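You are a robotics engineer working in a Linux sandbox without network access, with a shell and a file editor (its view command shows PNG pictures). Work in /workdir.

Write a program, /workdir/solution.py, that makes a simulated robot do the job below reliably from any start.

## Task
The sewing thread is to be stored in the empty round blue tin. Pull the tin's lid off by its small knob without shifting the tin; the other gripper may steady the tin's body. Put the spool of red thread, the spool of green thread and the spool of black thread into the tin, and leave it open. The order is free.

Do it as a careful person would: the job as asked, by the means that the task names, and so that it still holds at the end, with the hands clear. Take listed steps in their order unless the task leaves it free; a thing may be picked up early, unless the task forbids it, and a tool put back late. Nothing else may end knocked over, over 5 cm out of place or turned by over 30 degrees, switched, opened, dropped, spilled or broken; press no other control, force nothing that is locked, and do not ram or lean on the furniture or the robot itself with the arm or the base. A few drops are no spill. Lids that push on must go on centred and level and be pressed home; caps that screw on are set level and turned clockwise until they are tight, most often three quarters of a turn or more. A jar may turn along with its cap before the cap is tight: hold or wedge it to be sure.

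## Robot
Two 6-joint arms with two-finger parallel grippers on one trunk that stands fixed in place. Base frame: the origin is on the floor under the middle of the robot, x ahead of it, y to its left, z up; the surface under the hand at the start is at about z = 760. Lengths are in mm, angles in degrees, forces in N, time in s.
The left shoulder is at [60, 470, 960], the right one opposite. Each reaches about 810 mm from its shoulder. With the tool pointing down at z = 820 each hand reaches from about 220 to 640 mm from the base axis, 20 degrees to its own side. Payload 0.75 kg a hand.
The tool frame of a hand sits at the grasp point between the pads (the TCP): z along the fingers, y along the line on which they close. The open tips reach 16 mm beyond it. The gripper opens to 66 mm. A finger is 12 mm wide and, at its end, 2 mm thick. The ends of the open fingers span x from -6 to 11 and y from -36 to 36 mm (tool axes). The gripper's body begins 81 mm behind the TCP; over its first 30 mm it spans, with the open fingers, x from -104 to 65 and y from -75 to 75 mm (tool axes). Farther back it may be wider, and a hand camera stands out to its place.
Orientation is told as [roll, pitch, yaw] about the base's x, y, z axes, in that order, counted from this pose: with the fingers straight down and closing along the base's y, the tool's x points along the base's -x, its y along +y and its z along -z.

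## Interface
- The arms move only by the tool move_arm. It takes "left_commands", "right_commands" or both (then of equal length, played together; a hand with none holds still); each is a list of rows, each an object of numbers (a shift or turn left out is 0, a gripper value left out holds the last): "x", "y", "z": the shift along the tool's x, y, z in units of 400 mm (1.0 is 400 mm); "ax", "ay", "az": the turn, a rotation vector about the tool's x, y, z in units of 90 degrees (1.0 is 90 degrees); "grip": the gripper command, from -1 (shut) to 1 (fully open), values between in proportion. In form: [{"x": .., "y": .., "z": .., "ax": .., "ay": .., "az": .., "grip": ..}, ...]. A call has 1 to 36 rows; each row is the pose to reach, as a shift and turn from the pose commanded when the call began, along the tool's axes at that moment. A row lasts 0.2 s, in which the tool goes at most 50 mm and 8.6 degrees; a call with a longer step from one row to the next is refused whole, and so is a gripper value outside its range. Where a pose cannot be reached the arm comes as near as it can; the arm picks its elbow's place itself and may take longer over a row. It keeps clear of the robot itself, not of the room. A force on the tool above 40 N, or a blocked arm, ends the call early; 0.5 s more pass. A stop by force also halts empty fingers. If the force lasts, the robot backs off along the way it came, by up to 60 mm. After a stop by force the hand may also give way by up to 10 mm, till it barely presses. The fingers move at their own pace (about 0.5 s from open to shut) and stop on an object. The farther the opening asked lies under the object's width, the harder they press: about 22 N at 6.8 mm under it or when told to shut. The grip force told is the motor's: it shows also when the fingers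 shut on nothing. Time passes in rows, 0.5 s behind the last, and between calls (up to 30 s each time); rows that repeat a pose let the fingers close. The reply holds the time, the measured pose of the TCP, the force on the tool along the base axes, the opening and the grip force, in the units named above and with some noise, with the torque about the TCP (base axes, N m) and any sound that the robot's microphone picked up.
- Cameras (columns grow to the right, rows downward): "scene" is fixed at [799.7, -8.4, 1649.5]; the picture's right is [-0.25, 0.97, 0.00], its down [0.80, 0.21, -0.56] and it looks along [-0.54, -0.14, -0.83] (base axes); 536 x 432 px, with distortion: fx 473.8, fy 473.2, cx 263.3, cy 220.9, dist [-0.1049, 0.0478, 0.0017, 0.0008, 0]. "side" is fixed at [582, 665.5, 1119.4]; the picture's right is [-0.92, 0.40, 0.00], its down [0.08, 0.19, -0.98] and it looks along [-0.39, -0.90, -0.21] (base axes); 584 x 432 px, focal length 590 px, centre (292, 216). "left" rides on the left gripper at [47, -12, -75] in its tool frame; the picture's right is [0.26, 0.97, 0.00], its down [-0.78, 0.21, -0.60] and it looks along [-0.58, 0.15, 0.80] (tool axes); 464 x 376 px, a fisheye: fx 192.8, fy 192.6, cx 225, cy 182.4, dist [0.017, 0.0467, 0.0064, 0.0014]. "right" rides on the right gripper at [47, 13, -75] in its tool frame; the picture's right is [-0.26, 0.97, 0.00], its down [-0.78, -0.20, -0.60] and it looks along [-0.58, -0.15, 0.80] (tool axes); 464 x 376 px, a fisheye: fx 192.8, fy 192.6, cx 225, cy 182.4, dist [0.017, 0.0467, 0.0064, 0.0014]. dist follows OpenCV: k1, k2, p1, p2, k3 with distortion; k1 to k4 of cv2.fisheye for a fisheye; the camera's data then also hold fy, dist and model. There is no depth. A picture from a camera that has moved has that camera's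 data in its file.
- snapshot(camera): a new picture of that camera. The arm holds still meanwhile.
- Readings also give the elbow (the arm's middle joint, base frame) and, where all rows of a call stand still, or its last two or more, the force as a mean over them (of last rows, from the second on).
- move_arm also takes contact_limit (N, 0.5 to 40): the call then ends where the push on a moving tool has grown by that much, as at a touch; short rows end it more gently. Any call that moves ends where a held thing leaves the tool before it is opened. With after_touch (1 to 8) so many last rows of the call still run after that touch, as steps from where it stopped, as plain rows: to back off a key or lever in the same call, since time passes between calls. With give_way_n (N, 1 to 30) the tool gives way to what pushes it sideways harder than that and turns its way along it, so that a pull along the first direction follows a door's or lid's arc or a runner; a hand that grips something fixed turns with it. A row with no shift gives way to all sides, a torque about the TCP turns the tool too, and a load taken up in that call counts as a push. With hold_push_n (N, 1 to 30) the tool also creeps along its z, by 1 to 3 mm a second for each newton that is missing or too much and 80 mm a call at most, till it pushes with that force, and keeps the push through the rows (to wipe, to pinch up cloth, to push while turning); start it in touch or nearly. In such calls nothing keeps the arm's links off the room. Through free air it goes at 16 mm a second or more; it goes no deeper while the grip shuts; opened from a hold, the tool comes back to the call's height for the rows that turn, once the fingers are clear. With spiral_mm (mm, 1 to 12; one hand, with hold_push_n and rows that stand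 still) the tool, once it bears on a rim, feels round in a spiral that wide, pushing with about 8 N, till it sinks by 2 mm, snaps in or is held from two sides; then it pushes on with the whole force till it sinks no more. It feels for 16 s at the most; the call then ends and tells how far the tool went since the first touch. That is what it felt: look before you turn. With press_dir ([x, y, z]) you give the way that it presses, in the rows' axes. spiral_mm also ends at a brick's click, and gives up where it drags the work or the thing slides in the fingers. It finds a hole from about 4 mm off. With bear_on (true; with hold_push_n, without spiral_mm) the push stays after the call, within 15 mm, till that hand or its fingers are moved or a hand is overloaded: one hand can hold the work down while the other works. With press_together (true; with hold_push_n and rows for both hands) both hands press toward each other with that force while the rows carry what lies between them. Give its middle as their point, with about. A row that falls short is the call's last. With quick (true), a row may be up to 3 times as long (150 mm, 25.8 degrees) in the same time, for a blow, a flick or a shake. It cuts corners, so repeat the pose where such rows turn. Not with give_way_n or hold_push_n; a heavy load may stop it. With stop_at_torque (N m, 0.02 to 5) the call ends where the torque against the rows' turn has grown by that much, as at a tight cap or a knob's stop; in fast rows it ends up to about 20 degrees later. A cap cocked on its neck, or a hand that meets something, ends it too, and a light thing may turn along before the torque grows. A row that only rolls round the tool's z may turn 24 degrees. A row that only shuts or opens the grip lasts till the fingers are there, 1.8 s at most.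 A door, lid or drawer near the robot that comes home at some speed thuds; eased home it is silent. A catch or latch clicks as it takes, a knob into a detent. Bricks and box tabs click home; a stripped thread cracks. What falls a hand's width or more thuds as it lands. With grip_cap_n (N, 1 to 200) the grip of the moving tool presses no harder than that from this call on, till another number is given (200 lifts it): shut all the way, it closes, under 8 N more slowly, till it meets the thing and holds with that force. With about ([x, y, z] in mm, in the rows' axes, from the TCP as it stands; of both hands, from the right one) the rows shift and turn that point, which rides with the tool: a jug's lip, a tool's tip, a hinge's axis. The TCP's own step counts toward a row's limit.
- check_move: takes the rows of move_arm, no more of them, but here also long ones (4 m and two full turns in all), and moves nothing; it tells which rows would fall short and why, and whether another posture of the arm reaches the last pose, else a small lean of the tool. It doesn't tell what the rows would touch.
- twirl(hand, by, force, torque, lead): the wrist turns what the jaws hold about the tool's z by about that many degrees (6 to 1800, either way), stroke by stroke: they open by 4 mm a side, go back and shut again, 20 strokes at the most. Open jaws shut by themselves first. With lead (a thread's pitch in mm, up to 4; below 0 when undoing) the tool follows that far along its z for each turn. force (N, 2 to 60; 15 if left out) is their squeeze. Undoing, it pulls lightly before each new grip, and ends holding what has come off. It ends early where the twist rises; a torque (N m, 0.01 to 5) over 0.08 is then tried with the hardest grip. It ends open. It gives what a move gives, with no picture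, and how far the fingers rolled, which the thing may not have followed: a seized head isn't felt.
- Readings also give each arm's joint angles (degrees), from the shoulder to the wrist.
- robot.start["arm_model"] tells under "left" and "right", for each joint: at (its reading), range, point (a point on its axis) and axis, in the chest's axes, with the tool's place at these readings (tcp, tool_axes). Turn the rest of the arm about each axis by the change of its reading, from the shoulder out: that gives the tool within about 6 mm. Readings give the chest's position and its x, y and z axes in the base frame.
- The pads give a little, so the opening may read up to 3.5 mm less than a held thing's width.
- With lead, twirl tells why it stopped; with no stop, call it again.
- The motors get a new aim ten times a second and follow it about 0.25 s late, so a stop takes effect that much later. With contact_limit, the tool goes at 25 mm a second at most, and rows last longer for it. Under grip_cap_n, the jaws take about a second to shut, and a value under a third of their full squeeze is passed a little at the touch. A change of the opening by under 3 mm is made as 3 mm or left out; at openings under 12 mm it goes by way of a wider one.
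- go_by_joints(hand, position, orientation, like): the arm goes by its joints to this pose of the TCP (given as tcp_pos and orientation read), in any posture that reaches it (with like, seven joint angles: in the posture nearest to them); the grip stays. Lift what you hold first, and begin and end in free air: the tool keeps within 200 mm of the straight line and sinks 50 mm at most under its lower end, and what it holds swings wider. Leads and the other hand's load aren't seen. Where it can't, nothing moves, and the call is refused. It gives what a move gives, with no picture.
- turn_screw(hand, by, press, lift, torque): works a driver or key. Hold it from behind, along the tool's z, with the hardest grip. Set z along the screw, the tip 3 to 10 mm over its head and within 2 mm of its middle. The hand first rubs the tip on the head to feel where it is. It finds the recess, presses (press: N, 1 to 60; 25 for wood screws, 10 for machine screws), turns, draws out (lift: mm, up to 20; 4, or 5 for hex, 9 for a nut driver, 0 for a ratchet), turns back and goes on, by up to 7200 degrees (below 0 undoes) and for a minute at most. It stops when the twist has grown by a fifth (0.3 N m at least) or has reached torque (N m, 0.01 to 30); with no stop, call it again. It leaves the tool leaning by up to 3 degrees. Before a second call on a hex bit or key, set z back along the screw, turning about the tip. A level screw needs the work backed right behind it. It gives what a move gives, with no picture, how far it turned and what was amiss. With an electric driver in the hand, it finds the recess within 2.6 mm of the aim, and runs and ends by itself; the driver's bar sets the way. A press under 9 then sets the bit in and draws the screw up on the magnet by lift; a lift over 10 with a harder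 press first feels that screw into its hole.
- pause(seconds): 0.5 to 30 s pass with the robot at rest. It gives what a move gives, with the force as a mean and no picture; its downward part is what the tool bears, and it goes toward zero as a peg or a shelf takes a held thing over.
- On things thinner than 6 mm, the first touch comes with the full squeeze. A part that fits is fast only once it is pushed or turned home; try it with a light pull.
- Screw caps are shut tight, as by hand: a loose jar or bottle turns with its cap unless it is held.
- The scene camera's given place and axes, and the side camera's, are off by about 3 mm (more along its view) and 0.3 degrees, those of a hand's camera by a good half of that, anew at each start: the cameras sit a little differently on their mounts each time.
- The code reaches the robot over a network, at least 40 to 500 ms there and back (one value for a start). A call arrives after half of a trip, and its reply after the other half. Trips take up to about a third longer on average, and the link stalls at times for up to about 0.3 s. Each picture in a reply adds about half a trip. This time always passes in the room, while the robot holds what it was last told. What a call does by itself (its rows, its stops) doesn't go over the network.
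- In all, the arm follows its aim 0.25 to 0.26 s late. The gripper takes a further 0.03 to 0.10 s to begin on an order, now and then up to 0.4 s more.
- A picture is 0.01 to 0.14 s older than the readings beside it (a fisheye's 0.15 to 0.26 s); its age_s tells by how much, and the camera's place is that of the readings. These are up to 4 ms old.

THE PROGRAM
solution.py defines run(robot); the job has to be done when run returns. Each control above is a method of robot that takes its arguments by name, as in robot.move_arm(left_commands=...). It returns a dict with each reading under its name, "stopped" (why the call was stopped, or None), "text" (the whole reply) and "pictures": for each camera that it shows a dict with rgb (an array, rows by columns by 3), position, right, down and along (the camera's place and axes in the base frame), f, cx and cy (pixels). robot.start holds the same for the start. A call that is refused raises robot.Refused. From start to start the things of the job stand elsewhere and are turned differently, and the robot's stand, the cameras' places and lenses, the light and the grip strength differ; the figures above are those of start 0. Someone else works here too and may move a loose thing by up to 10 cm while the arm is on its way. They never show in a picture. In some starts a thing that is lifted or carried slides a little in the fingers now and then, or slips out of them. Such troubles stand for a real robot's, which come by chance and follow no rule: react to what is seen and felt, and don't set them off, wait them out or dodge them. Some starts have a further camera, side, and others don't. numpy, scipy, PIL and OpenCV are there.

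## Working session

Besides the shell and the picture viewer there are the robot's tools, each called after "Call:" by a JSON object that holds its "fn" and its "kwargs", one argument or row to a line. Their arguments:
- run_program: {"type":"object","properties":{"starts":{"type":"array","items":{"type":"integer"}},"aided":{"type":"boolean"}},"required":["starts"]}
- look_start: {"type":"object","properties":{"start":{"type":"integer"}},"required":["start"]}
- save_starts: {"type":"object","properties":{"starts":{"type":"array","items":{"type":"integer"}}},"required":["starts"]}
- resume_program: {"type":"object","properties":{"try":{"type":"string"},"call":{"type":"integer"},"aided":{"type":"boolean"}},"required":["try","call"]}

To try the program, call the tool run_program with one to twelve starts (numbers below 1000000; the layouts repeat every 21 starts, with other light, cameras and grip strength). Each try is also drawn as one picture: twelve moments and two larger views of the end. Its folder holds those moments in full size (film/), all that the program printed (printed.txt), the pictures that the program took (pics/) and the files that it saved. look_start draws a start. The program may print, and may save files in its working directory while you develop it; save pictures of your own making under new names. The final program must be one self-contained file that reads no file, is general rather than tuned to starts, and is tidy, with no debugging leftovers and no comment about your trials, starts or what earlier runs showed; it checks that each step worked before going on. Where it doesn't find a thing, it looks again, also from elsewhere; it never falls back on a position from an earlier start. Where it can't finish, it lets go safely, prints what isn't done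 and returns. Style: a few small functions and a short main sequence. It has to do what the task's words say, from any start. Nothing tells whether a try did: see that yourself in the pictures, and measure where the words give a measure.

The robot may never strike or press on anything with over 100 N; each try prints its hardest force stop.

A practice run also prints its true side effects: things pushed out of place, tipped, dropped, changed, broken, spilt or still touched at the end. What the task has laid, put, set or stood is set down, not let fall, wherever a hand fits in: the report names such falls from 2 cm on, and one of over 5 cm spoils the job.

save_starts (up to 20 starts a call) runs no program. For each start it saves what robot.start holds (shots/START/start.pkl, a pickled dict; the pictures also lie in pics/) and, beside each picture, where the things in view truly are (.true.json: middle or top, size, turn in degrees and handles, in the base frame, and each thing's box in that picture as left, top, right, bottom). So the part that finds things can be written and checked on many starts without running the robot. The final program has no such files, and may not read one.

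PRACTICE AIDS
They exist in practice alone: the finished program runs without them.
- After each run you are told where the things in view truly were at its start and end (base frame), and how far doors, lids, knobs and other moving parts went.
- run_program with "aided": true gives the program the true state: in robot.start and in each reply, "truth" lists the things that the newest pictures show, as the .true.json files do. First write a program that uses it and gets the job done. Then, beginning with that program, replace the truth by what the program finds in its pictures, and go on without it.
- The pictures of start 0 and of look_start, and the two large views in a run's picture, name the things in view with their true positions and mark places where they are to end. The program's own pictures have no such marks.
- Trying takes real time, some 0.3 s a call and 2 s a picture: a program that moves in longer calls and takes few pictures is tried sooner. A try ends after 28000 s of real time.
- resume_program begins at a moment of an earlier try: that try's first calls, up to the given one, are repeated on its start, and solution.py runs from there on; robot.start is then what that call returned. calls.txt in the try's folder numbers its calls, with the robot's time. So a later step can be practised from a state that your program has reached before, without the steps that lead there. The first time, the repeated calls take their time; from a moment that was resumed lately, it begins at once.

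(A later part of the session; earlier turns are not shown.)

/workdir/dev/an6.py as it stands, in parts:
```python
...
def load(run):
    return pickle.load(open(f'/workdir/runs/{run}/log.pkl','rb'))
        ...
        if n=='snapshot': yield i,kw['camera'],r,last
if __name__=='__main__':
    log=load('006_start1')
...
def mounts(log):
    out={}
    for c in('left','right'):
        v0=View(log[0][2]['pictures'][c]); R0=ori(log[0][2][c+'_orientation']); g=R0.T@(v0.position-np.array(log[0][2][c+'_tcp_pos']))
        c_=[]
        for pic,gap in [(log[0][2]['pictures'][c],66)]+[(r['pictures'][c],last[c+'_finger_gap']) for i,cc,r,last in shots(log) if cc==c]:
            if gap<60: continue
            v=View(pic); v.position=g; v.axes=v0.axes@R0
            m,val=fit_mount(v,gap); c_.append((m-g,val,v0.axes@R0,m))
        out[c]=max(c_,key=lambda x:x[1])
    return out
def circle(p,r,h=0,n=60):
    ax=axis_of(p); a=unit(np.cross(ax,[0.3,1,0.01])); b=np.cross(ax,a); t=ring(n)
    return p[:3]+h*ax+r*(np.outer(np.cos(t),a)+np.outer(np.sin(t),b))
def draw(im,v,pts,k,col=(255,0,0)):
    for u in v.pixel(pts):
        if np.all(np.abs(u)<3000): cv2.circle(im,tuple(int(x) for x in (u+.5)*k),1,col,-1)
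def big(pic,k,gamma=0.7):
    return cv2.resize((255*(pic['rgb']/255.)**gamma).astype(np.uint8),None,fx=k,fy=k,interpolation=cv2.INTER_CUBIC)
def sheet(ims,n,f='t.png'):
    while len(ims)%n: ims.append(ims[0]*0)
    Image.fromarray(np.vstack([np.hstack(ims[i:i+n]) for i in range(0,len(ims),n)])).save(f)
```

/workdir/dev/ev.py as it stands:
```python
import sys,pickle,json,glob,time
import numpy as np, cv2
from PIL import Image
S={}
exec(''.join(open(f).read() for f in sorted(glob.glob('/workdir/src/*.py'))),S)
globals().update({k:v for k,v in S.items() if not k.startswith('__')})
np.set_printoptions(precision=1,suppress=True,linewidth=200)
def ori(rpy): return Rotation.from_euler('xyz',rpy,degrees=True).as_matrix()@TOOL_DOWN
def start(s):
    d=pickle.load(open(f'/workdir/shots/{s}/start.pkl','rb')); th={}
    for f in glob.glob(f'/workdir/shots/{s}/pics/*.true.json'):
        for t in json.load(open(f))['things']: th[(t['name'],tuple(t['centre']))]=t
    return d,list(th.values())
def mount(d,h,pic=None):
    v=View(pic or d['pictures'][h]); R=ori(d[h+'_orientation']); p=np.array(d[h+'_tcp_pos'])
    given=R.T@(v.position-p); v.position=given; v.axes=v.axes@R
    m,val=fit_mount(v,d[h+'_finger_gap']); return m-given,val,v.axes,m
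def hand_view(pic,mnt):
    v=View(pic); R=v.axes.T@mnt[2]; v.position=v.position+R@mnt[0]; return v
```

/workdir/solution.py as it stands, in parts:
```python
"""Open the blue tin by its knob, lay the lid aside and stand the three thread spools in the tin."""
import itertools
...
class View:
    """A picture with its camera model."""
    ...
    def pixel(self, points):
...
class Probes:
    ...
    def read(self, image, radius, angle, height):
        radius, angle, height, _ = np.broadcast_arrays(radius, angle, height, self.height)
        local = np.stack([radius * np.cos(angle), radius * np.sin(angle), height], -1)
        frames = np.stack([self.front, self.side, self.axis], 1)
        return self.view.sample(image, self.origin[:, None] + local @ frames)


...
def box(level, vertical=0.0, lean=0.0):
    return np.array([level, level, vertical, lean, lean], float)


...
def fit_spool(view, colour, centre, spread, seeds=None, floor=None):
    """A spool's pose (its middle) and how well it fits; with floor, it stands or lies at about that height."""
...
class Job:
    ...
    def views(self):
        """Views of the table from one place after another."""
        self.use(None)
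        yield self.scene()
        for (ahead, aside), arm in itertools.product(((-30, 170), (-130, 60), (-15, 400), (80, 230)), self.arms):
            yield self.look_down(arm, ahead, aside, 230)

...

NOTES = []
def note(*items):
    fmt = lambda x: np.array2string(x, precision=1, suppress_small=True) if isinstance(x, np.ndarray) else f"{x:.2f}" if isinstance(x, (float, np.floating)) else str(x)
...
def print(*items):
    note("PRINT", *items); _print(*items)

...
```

```bash
cd /workdir/dev && cat > replay.py <<'E'
# replays a run's own solution against its log and gathers the corrected hand views
from an6 import *
import types,os
def replay(run):
    cache=f'/workdir/runs/{run}/views.pkl'
    if os.path.exists(cache): return pickle.load(open(cache,'rb'))
    log=load(run); src=open(f'/workdir/runs/{run}/solution.py').read().split('\nNOTES = []')[0]
    G={'note':lambda *a:None,'print':lambda *a:None}; exec(src,G); pos=[0]; out={}
    class R:
        start=log[0][2]; Refused=type('Refused',(Exception,),{})
        def __getattr__(s,n):
            def call(**kw):
                pos[0]+=1; assert log[pos[0]][0]==n,(pos,n); return log[pos[0]][2]
            return call
    view=G['Arm'].view
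    def spy(a):
        v=view(a); out[pos[0]]=dict(name=a.name,position=v.position,axes=v.axes,tcp=a.position,tool=a.axes,shift=a.shift.copy(),skew=a.skew.copy(),holding=a.holding); return v
    G['Arm'].view=spy
    try: G['run'](R())
    except (IndexError,AssertionError) as e: print('replay ended',e)
    pickle.dump(out,open(cache,'wb')); return out
def view_at(log,V,i):
    v=View(log[i][2]['pictures'][V[i]['name']]); v.position,v.axes=V[i]['position'],V[i]['axes']; return v
if __name__=='__main__':
    for r in sys.argv[1:]: print(r,len(replay(r)))
E
(OMP_NUM_THREADS=1 python3 replay.py 007_start0 & OMP_NUM_THREADS=1 python3 replay.py 007_start8; wait)
cat > sp1.py <<'E'
from replay import *
ims=[]
for run,idx in (('007_start8',((187,'red'),(183,'red'),(224,'black'),(229,'black'),(124,'green'),(129,'green'))),('007_start0',((213,'red'),(226,'red'),(96,'green'),(101,'green'),(152,'black'),(157,'black')))):
    log=load(run); V=replay(run)
    for i,col in idx:
        v=view_at(log,V,i); sp=min((t for t in log[i][2]['truth'] if t['name']=='thread spool'),key=lambda t:np.linalg.norm(t['centre']-V[i]['tcp']))
        p,f=fit_spool(v,col,np.r_[sp['centre'],0,0],box(18,14,0.3)); print(run,i,col,p[:3]-sp['centre'],np.degrees(p[3:]),sp['tilt'],'%.2f'%f)
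        k=4; im=big(log[i][2]['pictures'][V[i]['name']],k)
        for r,h,c in((14,21.5,(0,0,255)),(14,18,(0,255,0)),(12,-18,(255,255,0)),(14,-21.5,(255,0,255)),(3.4,21.5,(0,255,255))): draw(im,v,circle(p,r,h,36),k,c)
        u=(v.pixel(p[:3])*k).astype(int); ims.append(im[u[1]-230:u[1]+230,u[0]-160:u[0]+160])
sheet(ims,6)
E
python3 sp1.py
```

```text
007_start8 51
007_start0 37
007_start8 187 red [-4.8 -0.2 -7.2] [2.2 3.4] 0 0.58
007_start8 183 red [-5.2  7.1 -2.1] [-0.5  4.5] 0 0.80
007_start8 224 black [-6.5  6.8  5.2] [-4.7 -8. ] 0 0.66
007_start8 229 black [-5.7  6.3  4.7] [-6.  -8.2] 1 0.63
007_start8 124 green [-0.9  2.3  3.3] [-4.3 -3. ] 0 0.58
007_start8 129 green [-0.8  1.9  3.3] [-4.4 -3.4] 1 0.57
007_start0 213 red [-4.6 -5.5  2.3] [-5.3 -3.8] 0 0.63
007_start0 226 red [-11.7  -5.2   7.8] [-3.2  2.3] 8 0.70
007_start0 96 green [-3.4 -6.2  0.5] [-1.7  1.3] 0 0.52
007_start0 101 green [-2.6 -7.  -0.8] [-1.8  1.4] 0 0.55
007_start0 152 black [-5.5 -2.2  4.5] [-0.9 -1.3] 0 0.60
007_start0 157 black [-4.7 -3.   2.1] [-0.7 -1.5] 1 0.60
```

View /workdir/dev/t.png

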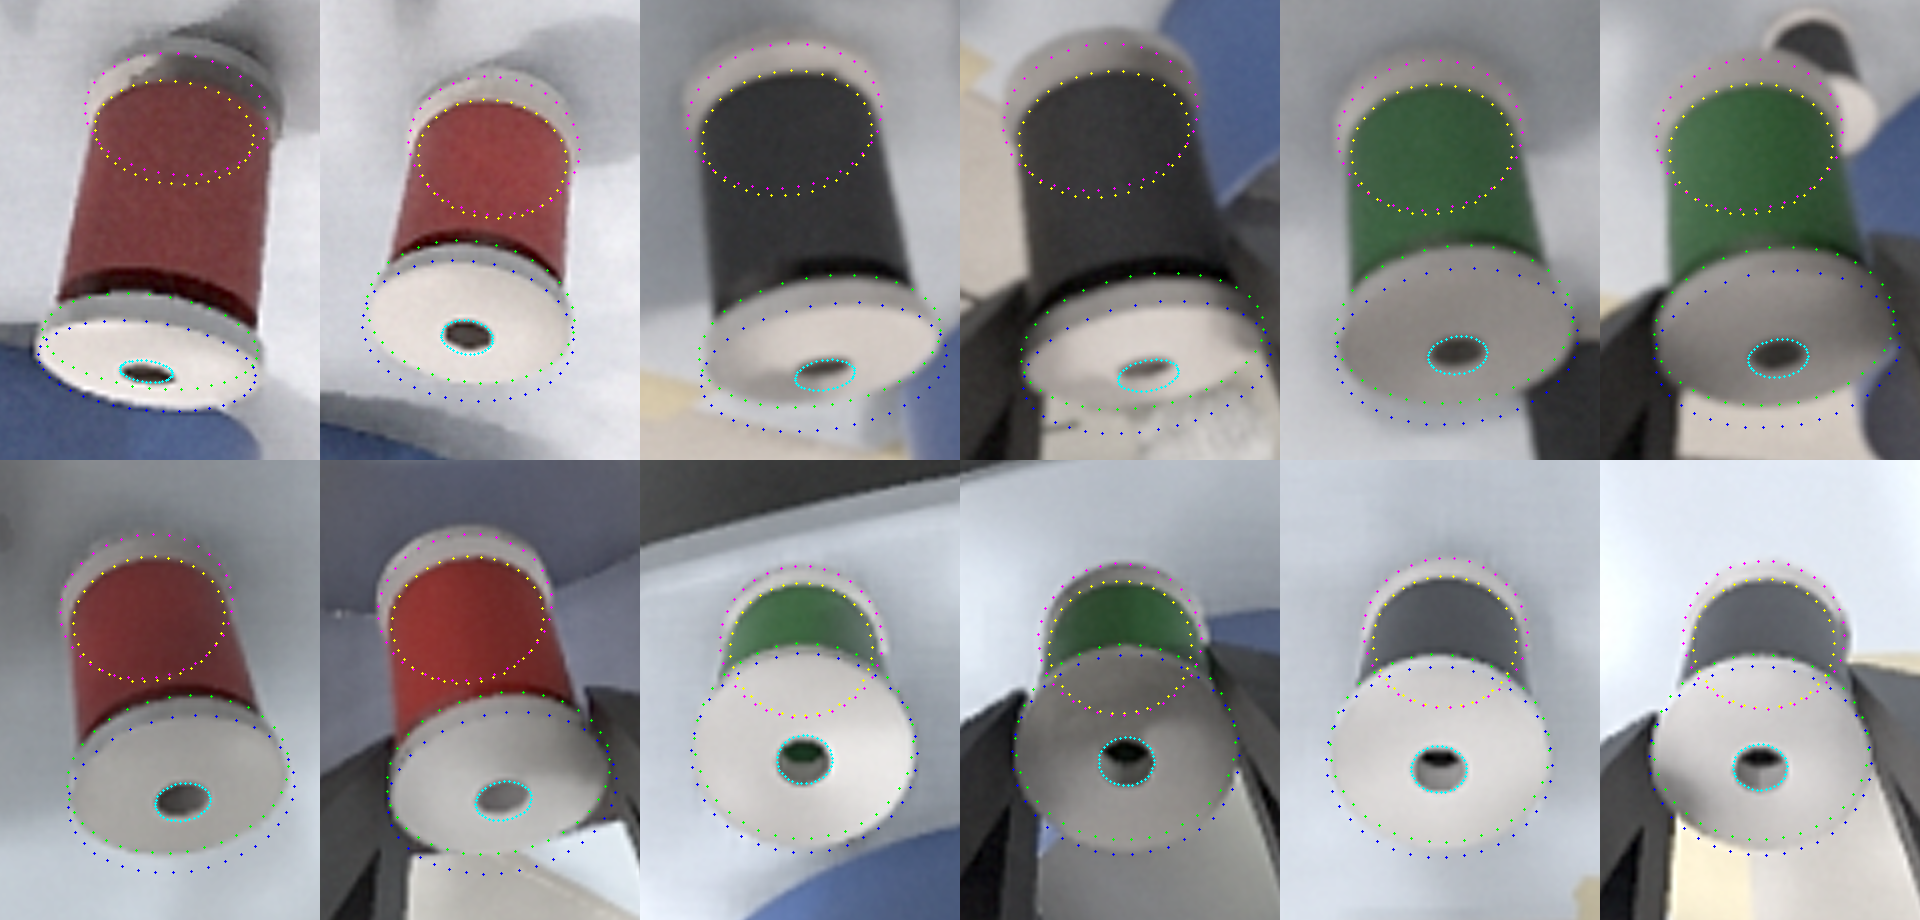

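```bash
cd /workdir; ls; ls dev src; wc -l src/*.py; cat src/a_head.py src/b_see.py
```

```text
dev
pics
runs
shots
solution.py
src
start0
dev:
a.txt
an10.py
an11.py
an12.py
an6.py
an7.py
an8.py
an9.py
b.txt
base_exp.py
build.sh
cam.py
ev.py
held.py
kin.py
lidfit.py
logwrap.py
pics.py
plan0.py
plan1.py
plan2.py
replay.py
scene_a.png
scene_b.png
sheet.py
sheet_right.png
sheet_side.png
slack.py
sp1.py
summ.py
t.png
t1.py
t2.png
t2.py
tile.py
tips0.py
tips1.py
tips2.py
tl.py

src:
a_head.py
b_see.py
c_arm.py
d_plan.py
e_job.py
   52 src/a_head.py
  267 src/b_see.py
  180 src/c_arm.py
  117 src/d_plan.py
  211 src/e_job.py
  827 total
"""Open the blue tin by its knob, lay the lid aside and stand the three thread spools in the tin."""
import itertools
from collections import namedtuple
from operator import itemgetter

import cv2
import numpy as np
from scipy import ndimage
from scipy.spatial.transform import Rotation

# Lengths are in mm. A pose of a round thing is (x, y, z, lean x, lean y): a point on its axis,
# and the way that axis leans from the vertical, in radians.
TABLE = 760.0
TIN_RADIUS, TIN_HEIGHT, TIN_FLOOR = 98.0, 85.0, 3.5
LID_RADIUS, LID_SKIRT, LID_SEAT = 101.0, 12.0, TABLE + 71.0
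KNOB_RADIUS, KNOB_HEIGHT = 10.0, 30.0
FLANGE_RADIUS, THREAD_RADIUS, SPOOL_HALF, THREAD_HALF = 14.0, 12.0, 21.5, 18.0
COLOURS = ("red", "green", "black")

UP = np.array([0.0, 0.0, 1.0])
TOOL_DOWN = np.diag([-1.0, 1.0, -1.0])
OPEN, TIP, CRUISE = 66.0, 16.0, TABLE + 165.0
SLACK = np.array([0.25, 1.8, 0.0, 1.0, 0.4, 0.6, 0.5])  # degrees that a joint's command turns back before the joint does
ROOM = 18.0  # clearance round a hand that counts as plenty
NUDGE = np.array([40, 40, 40, 0.4, 0.4])

Transfer = namedtuple("Transfer", "room arm lean place")
first = itemgetter(0)


class Trouble(Exception):
    """A step did not work out."""


def unit(v):
    return v / (np.linalg.norm(v, axis=-1, keepdims=True) + 1e-9)


def apart(a, b):
    """Level distance between points."""
    return np.linalg.norm(np.asarray(a)[..., :2] - np.asarray(b)[..., :2], axis=-1)


def axis_of(pose):
    angle = np.linalg.norm(pose[..., 3:], axis=-1, keepdims=True)
    return np.concatenate([unit(pose[..., 3:]) * np.sin(angle), np.cos(angle)], axis=-1)


def pose_of(point, axis):
    return np.r_[point, unit(axis[:2]) * np.arccos(np.clip(axis[2], -1, 1))]


# ---------------------------------------------------------------- seeing

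class View:
    """A picture with its camera model."""

    def __init__(self, picture):
        self.position = np.array(picture["position"], float)
        self.axes = np.array([picture["right"], picture["down"], picture["along"]], float)
        self.focal = np.array([picture["f"], picture.get("fy", picture["f"])])
        self.centre = np.array([picture["cx"], picture["cy"]])
        self.dist = np.array(picture.get("dist", np.zeros(5)), float)
        self.fisheye = picture.get("model") == "fisheye"
        rgb = cv2.GaussianBlur(picture["rgb"].astype(np.float32), (0, 0), 0.6)
        light = rgb.min(axis=2)
        white = np.median(rgb[light >= np.percentile(light, 88)], axis=0)
        self.rgb = rgb / white
        self.light = self.rgb.min(axis=2)
        self.blue = np.log((self.rgb[..., 2] + 0.08) / (self.rgb[..., 0] + 0.08))

    def pixel(self, points):
        q = (points - self.position) @ self.axes.T
        if self.fisheye:
            r = np.hypot(q[..., 0], q[..., 1]) + 1e-9
            angle = np.arctan2(r, q[..., 2])
            bent = angle * np.polyval(np.r_[self.dist[3::-1], 1], angle ** 2)
            return q[..., :2] * (bent / r)[..., None] * self.focal + self.centre
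        k1, k2, p1, p2, k3 = self.dist
        x, y = np.moveaxis(q[..., :2] / np.maximum(q[..., 2:], 1), -1, 0)
        r2 = x * x + y * y
        gain = np.polyval([k3, k2, k1, 1], np.minimum(r2, 1))
        return np.stack([x * gain + 2 * p1 * x * y + p2 * (r2 + 2 * x * x),
                         y * gain + 2 * p2 * x * y + p1 * (r2 + 2 * y * y)], -1) * self.focal + self.centre

    def sample(self, image, points):
        """The image's values where these points show; zero outside the picture."""
        uv = self.pixel(points).astype(np.float32)
        return np.concatenate([cv2.remap(image, uv[i:i + 30000], None, cv2.INTER_LINEAR) for i in range(0, len(uv), 30000)])


class Probes:
    """Many guesses at a round thing's pose, with points given round its axis (angle 0 faces the camera)."""

    def __init__(self, view, poses, drop=0.0):
        axis = axis_of(poses)
        self.view, self.origin = view, poses[:, :3] - drop * axis
        sight = view.position - self.origin
        height = (sight * axis).sum(1, keepdims=True)
        across = sight - height * axis
        self.axis, self.front = axis * np.where(height < 0, -1, 1), unit(across)
        self.side = np.cross(self.axis, self.front)
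        self.height, self.offset = np.abs(height), np.linalg.norm(across, axis=1, keepdims=True) + 1e-6
        self.pixel_size = np.linalg.norm(sight, axis=1, keepdims=True) / view.focal[0]

    def read(self, image, radius, angle, height):
        radius, angle, height, _ = np.broadcast_arrays(radius, angle, height, self.height)
        local = np.stack([radius * np.cos(angle), radius * np.sin(angle), height], -1)
        frames = np.stack([self.front, self.side, self.axis], 1)
        return self.view.sample(image, self.origin[:, None] + local @ frames)


def ring(count):
    return np.linspace(-np.pi, np.pi, count, endpoint=False)


def contrast(bright, dark):
    return (bright - dark) / (bright + dark + 0.3)


def search(score, centre, spread, seeds=None, coarse=1.0, rounds=24):
    """Maximise score(guesses, coarseness) within centre +- spread, by differential evolution."""
    random = np.random.default_rng(0)
    guesses = centre + spread * random.uniform(-1, 1, (3000, len(centre))) if seeds is None else seeds
    for coarseness in coarse * np.linspace(1, 0, rounds) ** 3:
        values = score(guesses, coarseness)
        best = guesses[np.argsort(-values)[:24]]
        a, b, c = best[random.integers(len(best), size=(3, 200))]
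        bred = a + 0.7 * (b - c) + 0.1 * coarseness * np.minimum(spread, NUDGE[:len(centre)]) * random.normal(size=a.shape)
        guesses = np.vstack([best, np.clip(bred, centre - spread, centre + spread)])
    return best[0], values.max()


def box(level, vertical=0.0, lean=0.0):
    return np.array([level, level, vertical, lean, lean], float)


def drum_edge(probes, radius, height, coarseness):
    """How well a dark drum's outline stands out against the table."""
    angle, step = ring(72), 1.2 * probes.pixel_size + 14 * coarseness
    level = np.where(probes.offset * np.cos(angle) > radius, 0, height)
    outside, inside = (probes.read(probes.view.light, radius + s, angle, level) for s in (step, -step))
    return np.clip(contrast(outside, inside), 0, 0.45 - 0.25 * coarseness).mean(1)


def blue_share(probes, radius, angle, height):
    return np.clip((probes.read(probes.view.blue, radius, angle, height) - 0.15) / 0.2, 0, 1).mean(1)


def fit_tin(view, near, spread):
    """The tin's pose (middle of its rim), open or shut, and how well it fits."""
    def score(poses, coarseness):
        probes = Probes(view, poses, drop=TIN_HEIGHT)
        wall = blue_share(probes, TIN_RADIUS, np.radians([-50, -25, 0, 25, 50] * 2), np.repeat([20, 60], 5))
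        wall_shows = np.clip(probes.offset[:, 0] / TIN_RADIUS - 1.5, 0, 1)
        level = 1 - 16 * (poses[:, 3:] ** 2).sum(1)
        return drum_edge(probes, TIN_RADIUS, TIN_HEIGHT, coarseness) * (1 - wall_shows * (1 - wall)) * level
    rough, _ = search(score, np.r_[near, 0, 0], spread)
    return search(score, rough, np.minimum(box(8, 5, 0.04), spread[2]), coarse=0.3)


def lid_outline(view, poses, coarseness):
    probes = Probes(view, poses)
    top = blue_share(probes, np.resize([45, 85], 24), ring(24), LID_SKIRT)
    return drum_edge(probes, LID_RADIUS, LID_SKIRT, coarseness) * np.minimum(top / 0.5, 1)


def fit_knob(view, near, reach):
    """The middle of the knob's head, at the height of the point near, and how well it fits."""
    def score(poses, coarseness):
        probes = Probes(view, poses)
        step = 1.3 * probes.pixel_size + coarseness
        inside, outside, around = (probes.read(view.rgb, KNOB_RADIUS + s, ring(36), 0)
                                   for s in (-step, step, step + 2.5))
        edge = np.linalg.norm(contrast(outside, inside), axis=2)
        return (np.minimum(edge, 0.25) - np.minimum(np.linalg.norm(contrast(around, outside), axis=2), 0.1)).mean(1)
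    pose, value = search(score, np.r_[near, 0, 0], box(reach), rounds=12)
    return pose[:3], value


def fit_lid(view, near, spread):
    """The lid's pose (middle of its lower edge), from its outline and its knob, and how well both fit."""
    rough, _ = search(lambda *guess: lid_outline(view, *guess), np.r_[near, 0, 0], spread)
    knob, knob_fit = fit_knob(view, rough[:3] + KNOB_HEIGHT * axis_of(rough), 22)

    def poses(guesses):
        leans = np.pad(guesses[:, 1:], ((0, 0), (3, 0)))
        return leans + np.pad(knob + guesses[:, :1] * unit(knob - view.position) - KNOB_HEIGHT * axis_of(leans), ((0, 0), (0, 2)))
    best, fit = search(lambda guesses, coarseness: lid_outline(view, poses(guesses), coarseness),
                       np.r_[0, rough[3:]], np.array([25, 0.2, 0.2]), coarse=0.3)
    return poses(best[None])[0], min(fit, knob_fit)


def thread_map(view, colour):
    """How much each pixel looks like thread of this colour, from 0 to 1."""
    red, green, blue = np.moveaxis(view.rgb / (view.rgb.sum(axis=2, keepdims=True) + 0.3), -1, 0)
    redness, greenness = red - np.maximum(green, blue), green - np.maximum(red, blue)
    tint = {"red": (redness - 0.04) / 0.06, "green": (greenness - 0.015) / 0.025,
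            "black": np.minimum.reduce([(0.08 - redness) / 0.04, (0.035 - greenness) / 0.02, (0.11 - blue + red) / 0.04])}
    return np.clip(np.minimum(tint[colour], (0.7 - view.light) / 0.15), 0, 1)


def thread_top(probes, angle):
    """The height up to which the thread shows under the near flange."""
    overhang = np.sqrt(FLANGE_RADIUS ** 2 - (THREAD_RADIUS * np.sin(angle)) ** 2) - THREAD_RADIUS * np.cos(angle)
    hidden = overhang * np.maximum(probes.height - THREAD_HALF, 0) / np.maximum(probes.offset - FLANGE_RADIUS, 1)
    return np.maximum(THREAD_HALF - hidden, -THREAD_HALF)


def spool_patches(probes, thread, angles, shares):
    """How well a band of thread lies between two white flanges."""
    angle, share = (np.ravel(grid) for grid in np.meshgrid(np.radians(angles), shares))
    height = share * (thread_top(probes, angle) + THREAD_HALF) - THREAD_HALF
    band = probes.read(probes.view.light, THREAD_RADIUS, angle, height).mean(1)
    face = probes.read(probes.view.light, 9, ring(2 * len(angles)), SPOOL_HALF).min(1)
    return probes.read(thread, THREAD_RADIUS, angle, height).mean(1) * np.clip(contrast(face, band) / 0.15, 0, 1)


def spool_edges(probes, coarseness):
    """How well the edges of a spool's thread, hole and near flange stand out."""
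    step = 0.9 * probes.pixel_size + 2 * coarseness
    sine = probes.offset / np.hypot(probes.offset, probes.height)
    cosine = np.sqrt(1 - sine ** 2)

    def edge(radius, angle, height, outward, upward, image=probes.view.light):
        return contrast(*(probes.read(image, np.maximum(radius + s * outward, 0), angle, height + s * upward)
                          for s in (step, -step)))
    arc = np.radians(np.linspace(-54, 54, 9))
    graze = np.arccos(np.minimum(THREAD_RADIUS / probes.offset, 1)) * np.repeat([-1, 1], 4)
    rungs = np.tile([0.1, 0.3, 0.5, 0.7], 2) * (thread_top(probes, graze) + THREAD_HALF) - THREAD_HALF
    foot = edge(THREAD_RADIUS, arc, -THREAD_HALF, cosine, -sine)
    collar = edge(FLANGE_RADIUS, arc, THREAD_HALF, -cosine, sine)
    flanks = edge(THREAD_RADIUS, graze, rungs, 1, 0)
    hole = edge(3.4, ring(10), SPOOL_HALF, 1, 0)
    brim = np.linalg.norm(edge(FLANGE_RADIUS, np.radians(np.linspace(90, 270, 11)), SPOOL_HALF, 1, 0, probes.view.rgb), axis=2)
    parts = [np.clip(part, -0.1, cap).mean(1) for part, cap in ((foot, 0.4), (collar, 0.4), (flanks, 0.4), (hole, 0.25), (brim, 0.12))]
    return np.sum(parts, axis=0) / 2 + np.min(parts[:3], axis=0)


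def rest_height(poses):
    """How high a spool's middle lies over its lowest point."""
    upright = np.abs(axis_of(poses)[..., 2])
    return SPOOL_HALF * upright + FLANGE_RADIUS * np.sqrt(1 - upright ** 2)


def fit_spool(view, colour, centre, spread, seeds=None, floor=None):
    """A spool's pose (its middle) and how well it fits; with floor, it stands or lies at about that height."""
    thread = thread_map(view, colour)

    def score(poses, coarseness):
        probes = Probes(view, poses)
        value = spool_edges(probes, coarseness) * spool_patches(probes, thread, [-45, 0, 45], [0.25, 0.5, 0.75])
        if floor is None:
            return value
        lean = np.linalg.norm(poses[:, 3:], axis=1)
        height = np.where(lean < np.pi / 4, SPOOL_HALF, FLANGE_RADIUS)
        return value / (1 + ((poses[:, 2] - floor - height) / 30) ** 2 + np.sin(2 * lean) ** 2)
    return search(score, centre, spread, seeds, rounds=30)


def find_spool(view, colour, near, reach, floor=TABLE):
    """Search the table round near for a spool, standing or lying."""
    steps = np.arange(-reach, reach + 1, 3.0)
    spots = np.stack(np.meshgrid(steps + near[0], steps + near[1], floor + 18), -1).reshape(-1, 3)
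    thread = thread_map(view, colour)
    beside_white = cv2.dilate(view.light, np.ones((31, 31))) > 0.45
    spots = spots[view.sample(cv2.dilate(thread, np.ones((25, 25))) * beside_white, spots[:, None])[:, 0] > 0.5]
    stances = [[3.5, 0, 0]] + [[-4, np.pi / 2 * np.cos(a), np.pi / 2 * np.sin(a)] for a in ring(16)[:8]]
    seeds = [np.r_[near[:2], floor + SPOOL_HALF, 0, 0][None]]
    for stance in stances if len(spots) else []:
        poses = np.pad(spots, ((0, 0), (0, 2))) + np.r_[0, 0, stance]
        seeds.append(poses[np.argsort(-spool_patches(Probes(view, poses), thread, [-40, 40], [0.3, 0.7]))[:800]])
    return fit_spool(view, colour, np.r_[near[:2], floor + 18, 0, 0], box(reach, 14, 1.7), np.vstack(seeds), floor)


def on_floor(view, spool):
    """The pose of a spool seen from afar, slid along the line of sight to rest on the table."""
    sight = spool[:3] - view.position
    return np.r_[spool[:3] + sight * (TABLE + rest_height(spool) - spool[2]) / sight[2], spool[3:]]


def finger_outline(gap):
    """Points along the edges of the fingers' ends (tool frame), and points just beyond them."""
    points, beyond = [], []
    for side in (1, -1):
        edges = (([5.2, 2.3, TIP], [3.9, 7.6, -18], [1, 0, 0.2]),
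                 ([-5.2, 0.25, TIP], [10.4, 0, 0], [0, -1, 0]),
                 ([-5.2, 0.25, TIP], [-7.5, 2.2, -24], [-0.5, -1, 0]))
        for start, run, outward in edges:
            edge = (np.add(start, [0, gap / 2, 0]) + np.outer(np.linspace(0.12, 0.88, 8), run)) * [1, side, 1]
            points.append(edge)
            beyond.append(edge + np.multiply(outward, [1, side, 1]))
    return np.array(points), np.array(beyond)


def fit_mount(view, gap):
    """Where a hand's camera sits as against the fingers, from a view given in the tool's frame."""
    points, beyond = finger_outline(gap)
    uv = view.pixel(points)
    along = unit(uv[:, -1:] - uv[:, :1])
    outward = view.pixel(beyond) - uv
    outward = unit(outward - along * (outward * along).sum(-1, keepdims=True)).reshape(-1, 2)
    bright = view.rgb.max(axis=2)

    def edges(shifts, coarseness):
        uv, step = view.pixel(points.reshape(-1, 3) - shifts[:, None]), (1.2 + 2 * coarseness) * outward
        outside, inside = (cv2.remap(bright, (uv + s).astype(np.float32), None, cv2.INTER_LINEAR) for s in (step, -step))
        return (outside - inside).reshape(len(shifts), len(points), -1).mean(2)
    shift, _ = search(lambda *guess: edges(*guess).mean(1), np.array([-3.0, 0, 0]), np.array([7.0, 6, 8]), rounds=16)
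    return view.position + shift, edges(shift[None], 0).min()


def table_map(view):
    """Where the picture shows bare, pale table; soft shadows don't count."""
    shade = cv2.GaussianBlur(np.log(view.rgb + 0.1), (0, 0), 1.0)
    rough = cv2.morphologyEx(shade, cv2.MORPH_GRADIENT, np.ones((3, 3))).max(axis=2)
    return ((view.light > 0.35) & (np.abs(view.blue) < 0.2) & (rough < 0.1)).astype(np.float32)
```

```bash
cd /workdir; cat src/c_arm.py src/d_plan.py
```

```text
# ---------------------------------------------------------------- moving

def tool_axes(heading, lean):
    """The tool's axes with the fingers leaning from straight down toward heading, closing level."""
    return Rotation.from_euler("ZY", [heading, -lean], degrees=True).as_matrix() @ TOOL_DOWN


def turned(vector):
    return Rotation.from_rotvec(vector, degrees=True).as_matrix()


def turn_of(matrix):
    return Rotation.from_matrix(matrix).as_rotvec(degrees=True)


class Arm:
    """One arm. Its poses are the readings put right by what its camera has seen (shift and skew)."""

    def __init__(self, robot, name):
        self.robot, self.name, self.side = robot, name, 1 if name == "left" else -1
        self.reading, self.model = robot.start, robot.start["arm_model"][name]
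        self.shift, self.skew, self.slack = np.zeros(3), np.eye(3), np.zeros(7)
        links = np.vstack([np.array(self.model["point"])[[1, 3, 5]], self.model["tcp"]])
        self.shoulder = links[0] + robot.start["chest position"]
        self.upper_arm, self.forearm, self.tool_length = np.linalg.norm(np.diff(links, axis=0), axis=1)
        self.reach = 0.97 * (self.upper_arm + self.forearm)
        self.holding, self.picture = False, robot.start["pictures"][name]
        view = View(self.picture)
        self.camera_axes, self.camera_fit = view.axes @ self.axes, 0.1
        self.camera_given = self.camera = (view.position - self.position) @ self.axes
        self.find_camera()

    @property
    def position(self):
        return self.reading[self.name + "_tcp_pos"] + self.shift

    @property
    def axes(self):
        return self.skew @ Rotation.from_euler("xyz", self.reading[self.name + "_orientation"], degrees=True).as_matrix() @ TOOL_DOWN

    @property
    def gap(self):
        return self.reading[self.name + "_finger_gap"]

    def heading_to(self, point):
        return np.degrees(np.arctan2(point[1] - self.shoulder[1], point[0] - self.shoulder[0]))

    def wrist(self, position, axes):
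        """Where the wrist is, from the shoulder, with the tool in this pose."""
        return position - self.shift - self.tool_length * axes[:, 2] @ self.skew - self.shoulder

    def reaches(self, position, axes):
        """Whether these TCP positions leave both the elbow and the wrist well bent."""
        wrist = self.wrist(position, axes)
        span, ahead = np.linalg.norm(wrist, axis=-1), unit(wrist * [1, 1, 0])
        cosine = (span ** 2 + self.forearm ** 2 - self.upper_arm ** 2) / (2 * span * self.forearm)
        dip = np.arccos(np.minimum(cosine, 1)) - np.arcsin(wrist[..., 2] / span)
        bend = -np.sin(dip) * (ahead @ axes[:, 2]) - np.cos(dip) * axes[2, 2]
        return (span < self.reach - 3) & (bend > 0.3)

    def upright_for(self, position, heading=None):
        """The tool's axes with the least lean that reaches there."""
        choices = [tool_axes(self.heading_to(position) if heading is None else heading, lean) for lean in range(0, 43, 3)]
        return next((axes for axes in choices if self.reaches(position, axes)), choices[-1])

    def within_reach(self, position, axes):
        wrist = self.wrist(position, axes)
        beyond = np.hypot(*wrist[:2]) - np.sqrt(self.reach ** 2 - wrist[2] ** 2)
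        return position - max(beyond, 0) * unit(wrist * [1, 1, 0])

    def forward(self, joints):
        """The TCP, the tool's axes and their Jacobian at these joint angles."""
        turn, offset, points, axes = np.eye(3), np.zeros(3), [], []
        for point, axis, angle in zip(self.model["point"], self.model["axis"], joints - self.model["at"]):
            points.append(turn @ point + offset)
            axes.append(turn @ axis)
            turn = turn @ turned(np.multiply(axis, angle))
            offset = points[-1] - turn @ point
        tcp = turn @ self.model["tcp"] + offset
        return tcp, turn @ np.transpose(self.model["tool_axes"]), np.c_[np.radians(np.cross(axes, tcp - points)), axes].T

    def inverse(self, joints, position, axes):
        for _ in range(5):
            tcp, tool, jacobian = self.forward(joints)
            joints = joints + np.clip(np.linalg.pinv(jacobian, 1e-3) @ np.r_[position - tcp, turn_of(axes @ tool.T)], -15, 15)
        return joints

    def send(self, rows):
        self.reading = self.robot.move_arm(**{self.name + "_commands": rows})
        if self.reading["stopped"]:
            self.slack = np.zeros(7)
        if self.holding and (self.gap < 10 or "left the" in str(self.reading["stopped"])):
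            self.holding = False
            raise Trouble(f"the {self.name} hand lost its load")

    def move(self, position, axes):
        """One straight move, in which each joint that turns round is also led across its slack."""
        joints = np.array(self.reading[self.name + "_joint angles"])
        start, start_axes, _ = self.forward(joints)
        aim, aim_axes, _ = self.forward(joints + self.slack)
        shift, turn = position - self.position, turn_of(axes @ self.axes.T) @ self.skew
        count, rows = int(max(np.linalg.norm(shift) / 28, np.linalg.norm(turn) / 5.5, 2)) + 1, []
        for share in np.arange(1, min(count, 36) + 1) / count:
            before, joints = joints, self.inverse(joints, start + share * shift, turned(share * turn) @ start_axes)
            self.slack = np.clip(self.slack + np.sign(np.round(joints - before, 2)) * SLACK / 3, -SLACK / 2, SLACK / 2)
            tcp, tool, _ = self.forward(joints + self.slack)
            row = np.r_[(tcp - aim) @ aim_axes / 400, turn_of(aim_axes.T @ tool) / 90]
            rows.append(dict(zip(("x", "y", "z", "ax", "ay", "az"), row.tolist())))
        self.send(rows)

    def go(self, position, axes, within=6.0, stride=1000.0):
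        """Go there, or as near as the arm reaches, rising or sinking by at most stride in one move."""
        stops = 0
        for _ in range(int(abs(position[2] - self.position[2]) / stride) + 7):
            if np.linalg.norm(self.within_reach(position, axes) - self.position) < within \
                    and np.linalg.norm(turn_of(axes @ self.axes.T)) < 2:
                return
            height = np.clip(position[2], self.position[2] - stride, self.position[2] + stride)
            self.move(self.within_reach(np.r_[position[:2], height], axes), axes)
            stops += bool(self.reading["stopped"])
            if stops > 1:
                raise Trouble(f"the {self.name} arm is blocked")

    def rise(self, height, stride=1000.0):
        if self.position[2] < height - 8:
            self.go(np.r_[self.position[:2], height], self.axes, stride=stride)

    def travel(self, position, axes=None):
        """Go there over everything on the table."""
        axes = self.upright_for(position) if axes is None else axes
        self.rise(CRUISE)
        self.go(np.r_[position[:2], max(position[2], CRUISE)], axes, within=12)
        self.go(position, axes, within=12)

    def park(self):
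        self.travel(self.shoulder + [320, 0, 70])

    def grip(self, gap):
        self.holding = False
        self.send([{"grip": 2 * gap / OPEN - 1}] * 2)
        self.holding = gap == 0 and self.gap > 12

    def set_down(self, position, axes, doubt):
        """Lower the load until it bears, within doubt of that height, and ease off."""
        self.go(position + doubt * UP, axes, within=2, stride=12)
        lag = 0.0
        while lag < 3.5 and self.position[2] > position[2] - doubt:
            height = self.position[2] - 2.5
            self.move(np.r_[position[:2], height], axes)
            lag = max(lag + self.position[2] - height - 0.4, 0)
        self.move(self.position + 0.5 * UP, self.axes)

    def look(self):
        self.picture = self.robot.snapshot(camera=self.name)["pictures"][self.name]
        if self.camera_fit < 0.3 and self.gap > OPEN - 2:
            self.find_camera()
        return self.view()

    def view(self):
        view = View(self.picture)
        axes = view.axes.T @ self.camera_axes
        position = view.position - axes @ self.camera_given + self.shift
        view.position, view.axes = position + self.skew @ axes @ self.camera, view.axes @ self.skew.T
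        return view

    def find_camera(self):
        """Place the hand's camera by the open fingers that it sees, where they show better than before."""
        view = View(self.picture)
        view.position, view.axes = self.camera_given, self.camera_axes
        camera, fit = fit_mount(view, self.gap)
        if fit > self.camera_fit:
            self.camera, self.camera_fit = camera, fit

    def level(self, seen):
        """Put the skew right, so that what was seen in this pose stands level; gives where it then is."""
        turn = Rotation.align_vectors([UP], [axis_of(seen)])[0].as_matrix()
        self.skew = turn @ self.skew
        return self.position + turn @ (seen[:3] - self.position)


# ---------------------------------------------------------------- planning

def hand_points(arm, gap):
    """Points on the outside of the fingers, their rail and the cameras (tool frame)."""
    back = np.arange(0, 73, 8.0)
    width, outer = np.minimum(5.2 + 0.31 * back + 4 * (back > 54), 30), gap / 2 + np.minimum(2 + 0.42 * back, 27)
    fingers = [np.c_[a * width, b * y, TIP - back] for a in (-1, 1) for b in (-1, 1) for y in (outer, gap / 2 + 0.09 * back)]
    rail = [[x, y, -75] for x in (-20, 20) for y in np.linspace(-77, 77, 9)]
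    cameras = [[x, y - 12.5 * arm.side, z] for x, z in ((42, -84), (54, -76), (62, -86), (-112, -100)) for y in (-14, 14)]
    return np.vstack(fingers + [rail, cameras])


def gap_to(beside, above):
    """The least room between a hand's points and an upright body; height is held better, so it counts double."""
    return np.where((beside > 0) & (above > 0), np.hypot(beside, 2 * above), np.maximum(beside, 2 * above)).min(-1)


def spool_gap(points, spool):
    return gap_to(apart(points, spool) - footprint(spool), points[..., 2] - spool[2] - rest_height(spool))


def footprint(spool):
    return FLANGE_RADIUS if stands(spool) else np.hypot(FLANGE_RADIUS, SPOOL_HALF)


def stands(spool):
    return abs(axis_of(spool)[2]) > 0.7


def release_gap(held):
    along = abs(axis_of(held)[1])
    return min(2 * (SPOOL_HALF * along + FLANGE_RADIUS * np.sqrt(1 - along ** 2)) + 12, OPEN)


def grasp_position(spool, axes):
    return spool[:3] + 14 * stands(spool) * UP - (TIP - 7.5) * axes[:, 2]


def best_grasp(arm, lean, spool, drums, others):
    """The way to take a spool with most room round the fingers: (room, axes)."""
    ahead = arm.heading_to(spool)
    if stands(spool):
        turns = np.arange(-90, 91, 10)
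    else:
        turns = (np.degrees(np.arctan2(spool[4], spool[3])) - ahead) % 90 + np.array([-90, 0])
    choices = [(-np.inf, None)]
    for turn in turns:
        axes = tool_axes(ahead + turn, lean)
        position = grasp_position(spool, axes)
        if arm.reaches(position + [[0, 0, 0], [0, 0, 60]], axes).all():
            points = position + hand_points(arm, OPEN) @ axes.T
            rooms = [gap_to(apart(points, drum) - LID_RADIUS, points[:, 2] - drum[2]) for drum in drums]
            rooms += [spool_gap(points, other) for other in others]
            choices.append((min(rooms + [ROOM + 4]) - 0.03 * abs(turn), axes))
    return max(choices, key=first)


def best_place(arm, leans, held, tin, stored):
    """The place in the tin with most room, for a spool held in this pose of the tool's frame: (room, its pose, axes)."""
    spots = np.stack(np.meshgrid(*[np.arange(-66, 67, 5.5)] * 2, TIN_FLOOR - TIN_HEIGHT), -1).reshape(-1, 3)
    spots = tin + spots[apart(spots, [0, 0]) < 67]
    hand = hand_points(arm, release_gap(held)) - held[:3]
    choices = [(-np.inf, None, None)]
    for lean, turn in itertools.product(leans, range(-60, 61, 15)):
        axes = tool_axes(arm.heading_to(tin) + turn, lean)
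        spool = pose_of(np.zeros(3), axes @ axis_of(held))
        askew = abs((np.degrees(np.linalg.norm(spool[3:])) + 45) % 90 - 45)
        middles = spots + rest_height(spool) * UP
        middles = middles[arm.reaches(middles - axes @ held[:3], axes)]
        if len(middles):
            points = middles[:, None] + hand @ axes.T
            rooms = [gap_to(TIN_RADIUS - 1.5 - apart(points, tin), points[..., 2] - tin[2])]
            for other in stored:
                rooms += [spool_gap(points, other), apart(middles, other) - footprint(spool) - footprint(other)]
            room = np.minimum(np.min(rooms, axis=0), ROOM) + 0.04 * (apart(middles, tin) - 67)
            choices.append((room.max() - 0.01 * abs(turn) - 0.06 * askew ** 2, np.r_[middles[room.argmax()], spool[3:]], axes))
    return max(choices, key=first)


def in_hand(spool, position, axes):
    """A spool's pose in the tool's frame."""
    return pose_of((spool[:3] - position) @ axes, axis_of(spool) @ axes)


def best_transfer(arms, spool, tin, drums, others, stored):
    """The arm, lean and place that leave most room both at the spool and in the tin."""
    best = Transfer(-np.inf, None, None, None)
    for lean, arm in itertools.product(range(0, 40, 3), arms):
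        grasp_room, axes = best_grasp(arm, lean, spool, drums, others)
        if grasp_room - 0.06 * lean > best.room:
            room, place, _ = best_place(arm, [lean], in_hand(spool, grasp_position(spool, axes), axes), tin, stored)
            best = max(best, Transfer(min(room, grasp_room) - 0.06 * lean, arm, lean, place), key=first)
    return best


def share_out(arms, loose, stored, tin, drums):
    """A transfer for each loose spool, such that they leave room for each other in the tin."""
    plans = {}
    for colour in list(loose) * 3:
        others = [spool for other, spool in loose.items() if other != colour]
        taken = [plan.place for other, plan in plans.items() if other != colour and plan.arm]
        plans[colour] = best_transfer(arms, loose[colour], tin, drums, others, stored + taken)
    return plans


def free_spot(view, arm, tin, spools):
    """A place for the lid on the arm's side of the tin: (room round it, the middle of its lower edge)."""
    steps = np.arange(-200, 201, 4.0), arm.side * np.arange(0, 700, 4.0)
    spots = np.stack(np.meshgrid(tin[0] + steps[0], tin[1] + steps[1], TABLE), -1)[:, :, 0]
    bare = np.pad(view.sample(table_map(view), spots) > 0.5, 1)
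    room = 4 * ndimage.distance_transform_edt(bare)[1:-1, 1:-1] - LID_RADIUS
    elbow_room = np.min([apart(spots, tin) - TIN_RADIUS] + [apart(spots, spool) for spool in spools], axis=0) - LID_RADIUS
    room = np.minimum(room, elbow_room - 30)
    best = np.argmax(np.minimum(room, 25) + 0.1 * np.minimum(elbow_room, 110) - 0.01 * apart(spots, tin))
    return room.flat[best], spots.reshape(-1, 3)[best]
```

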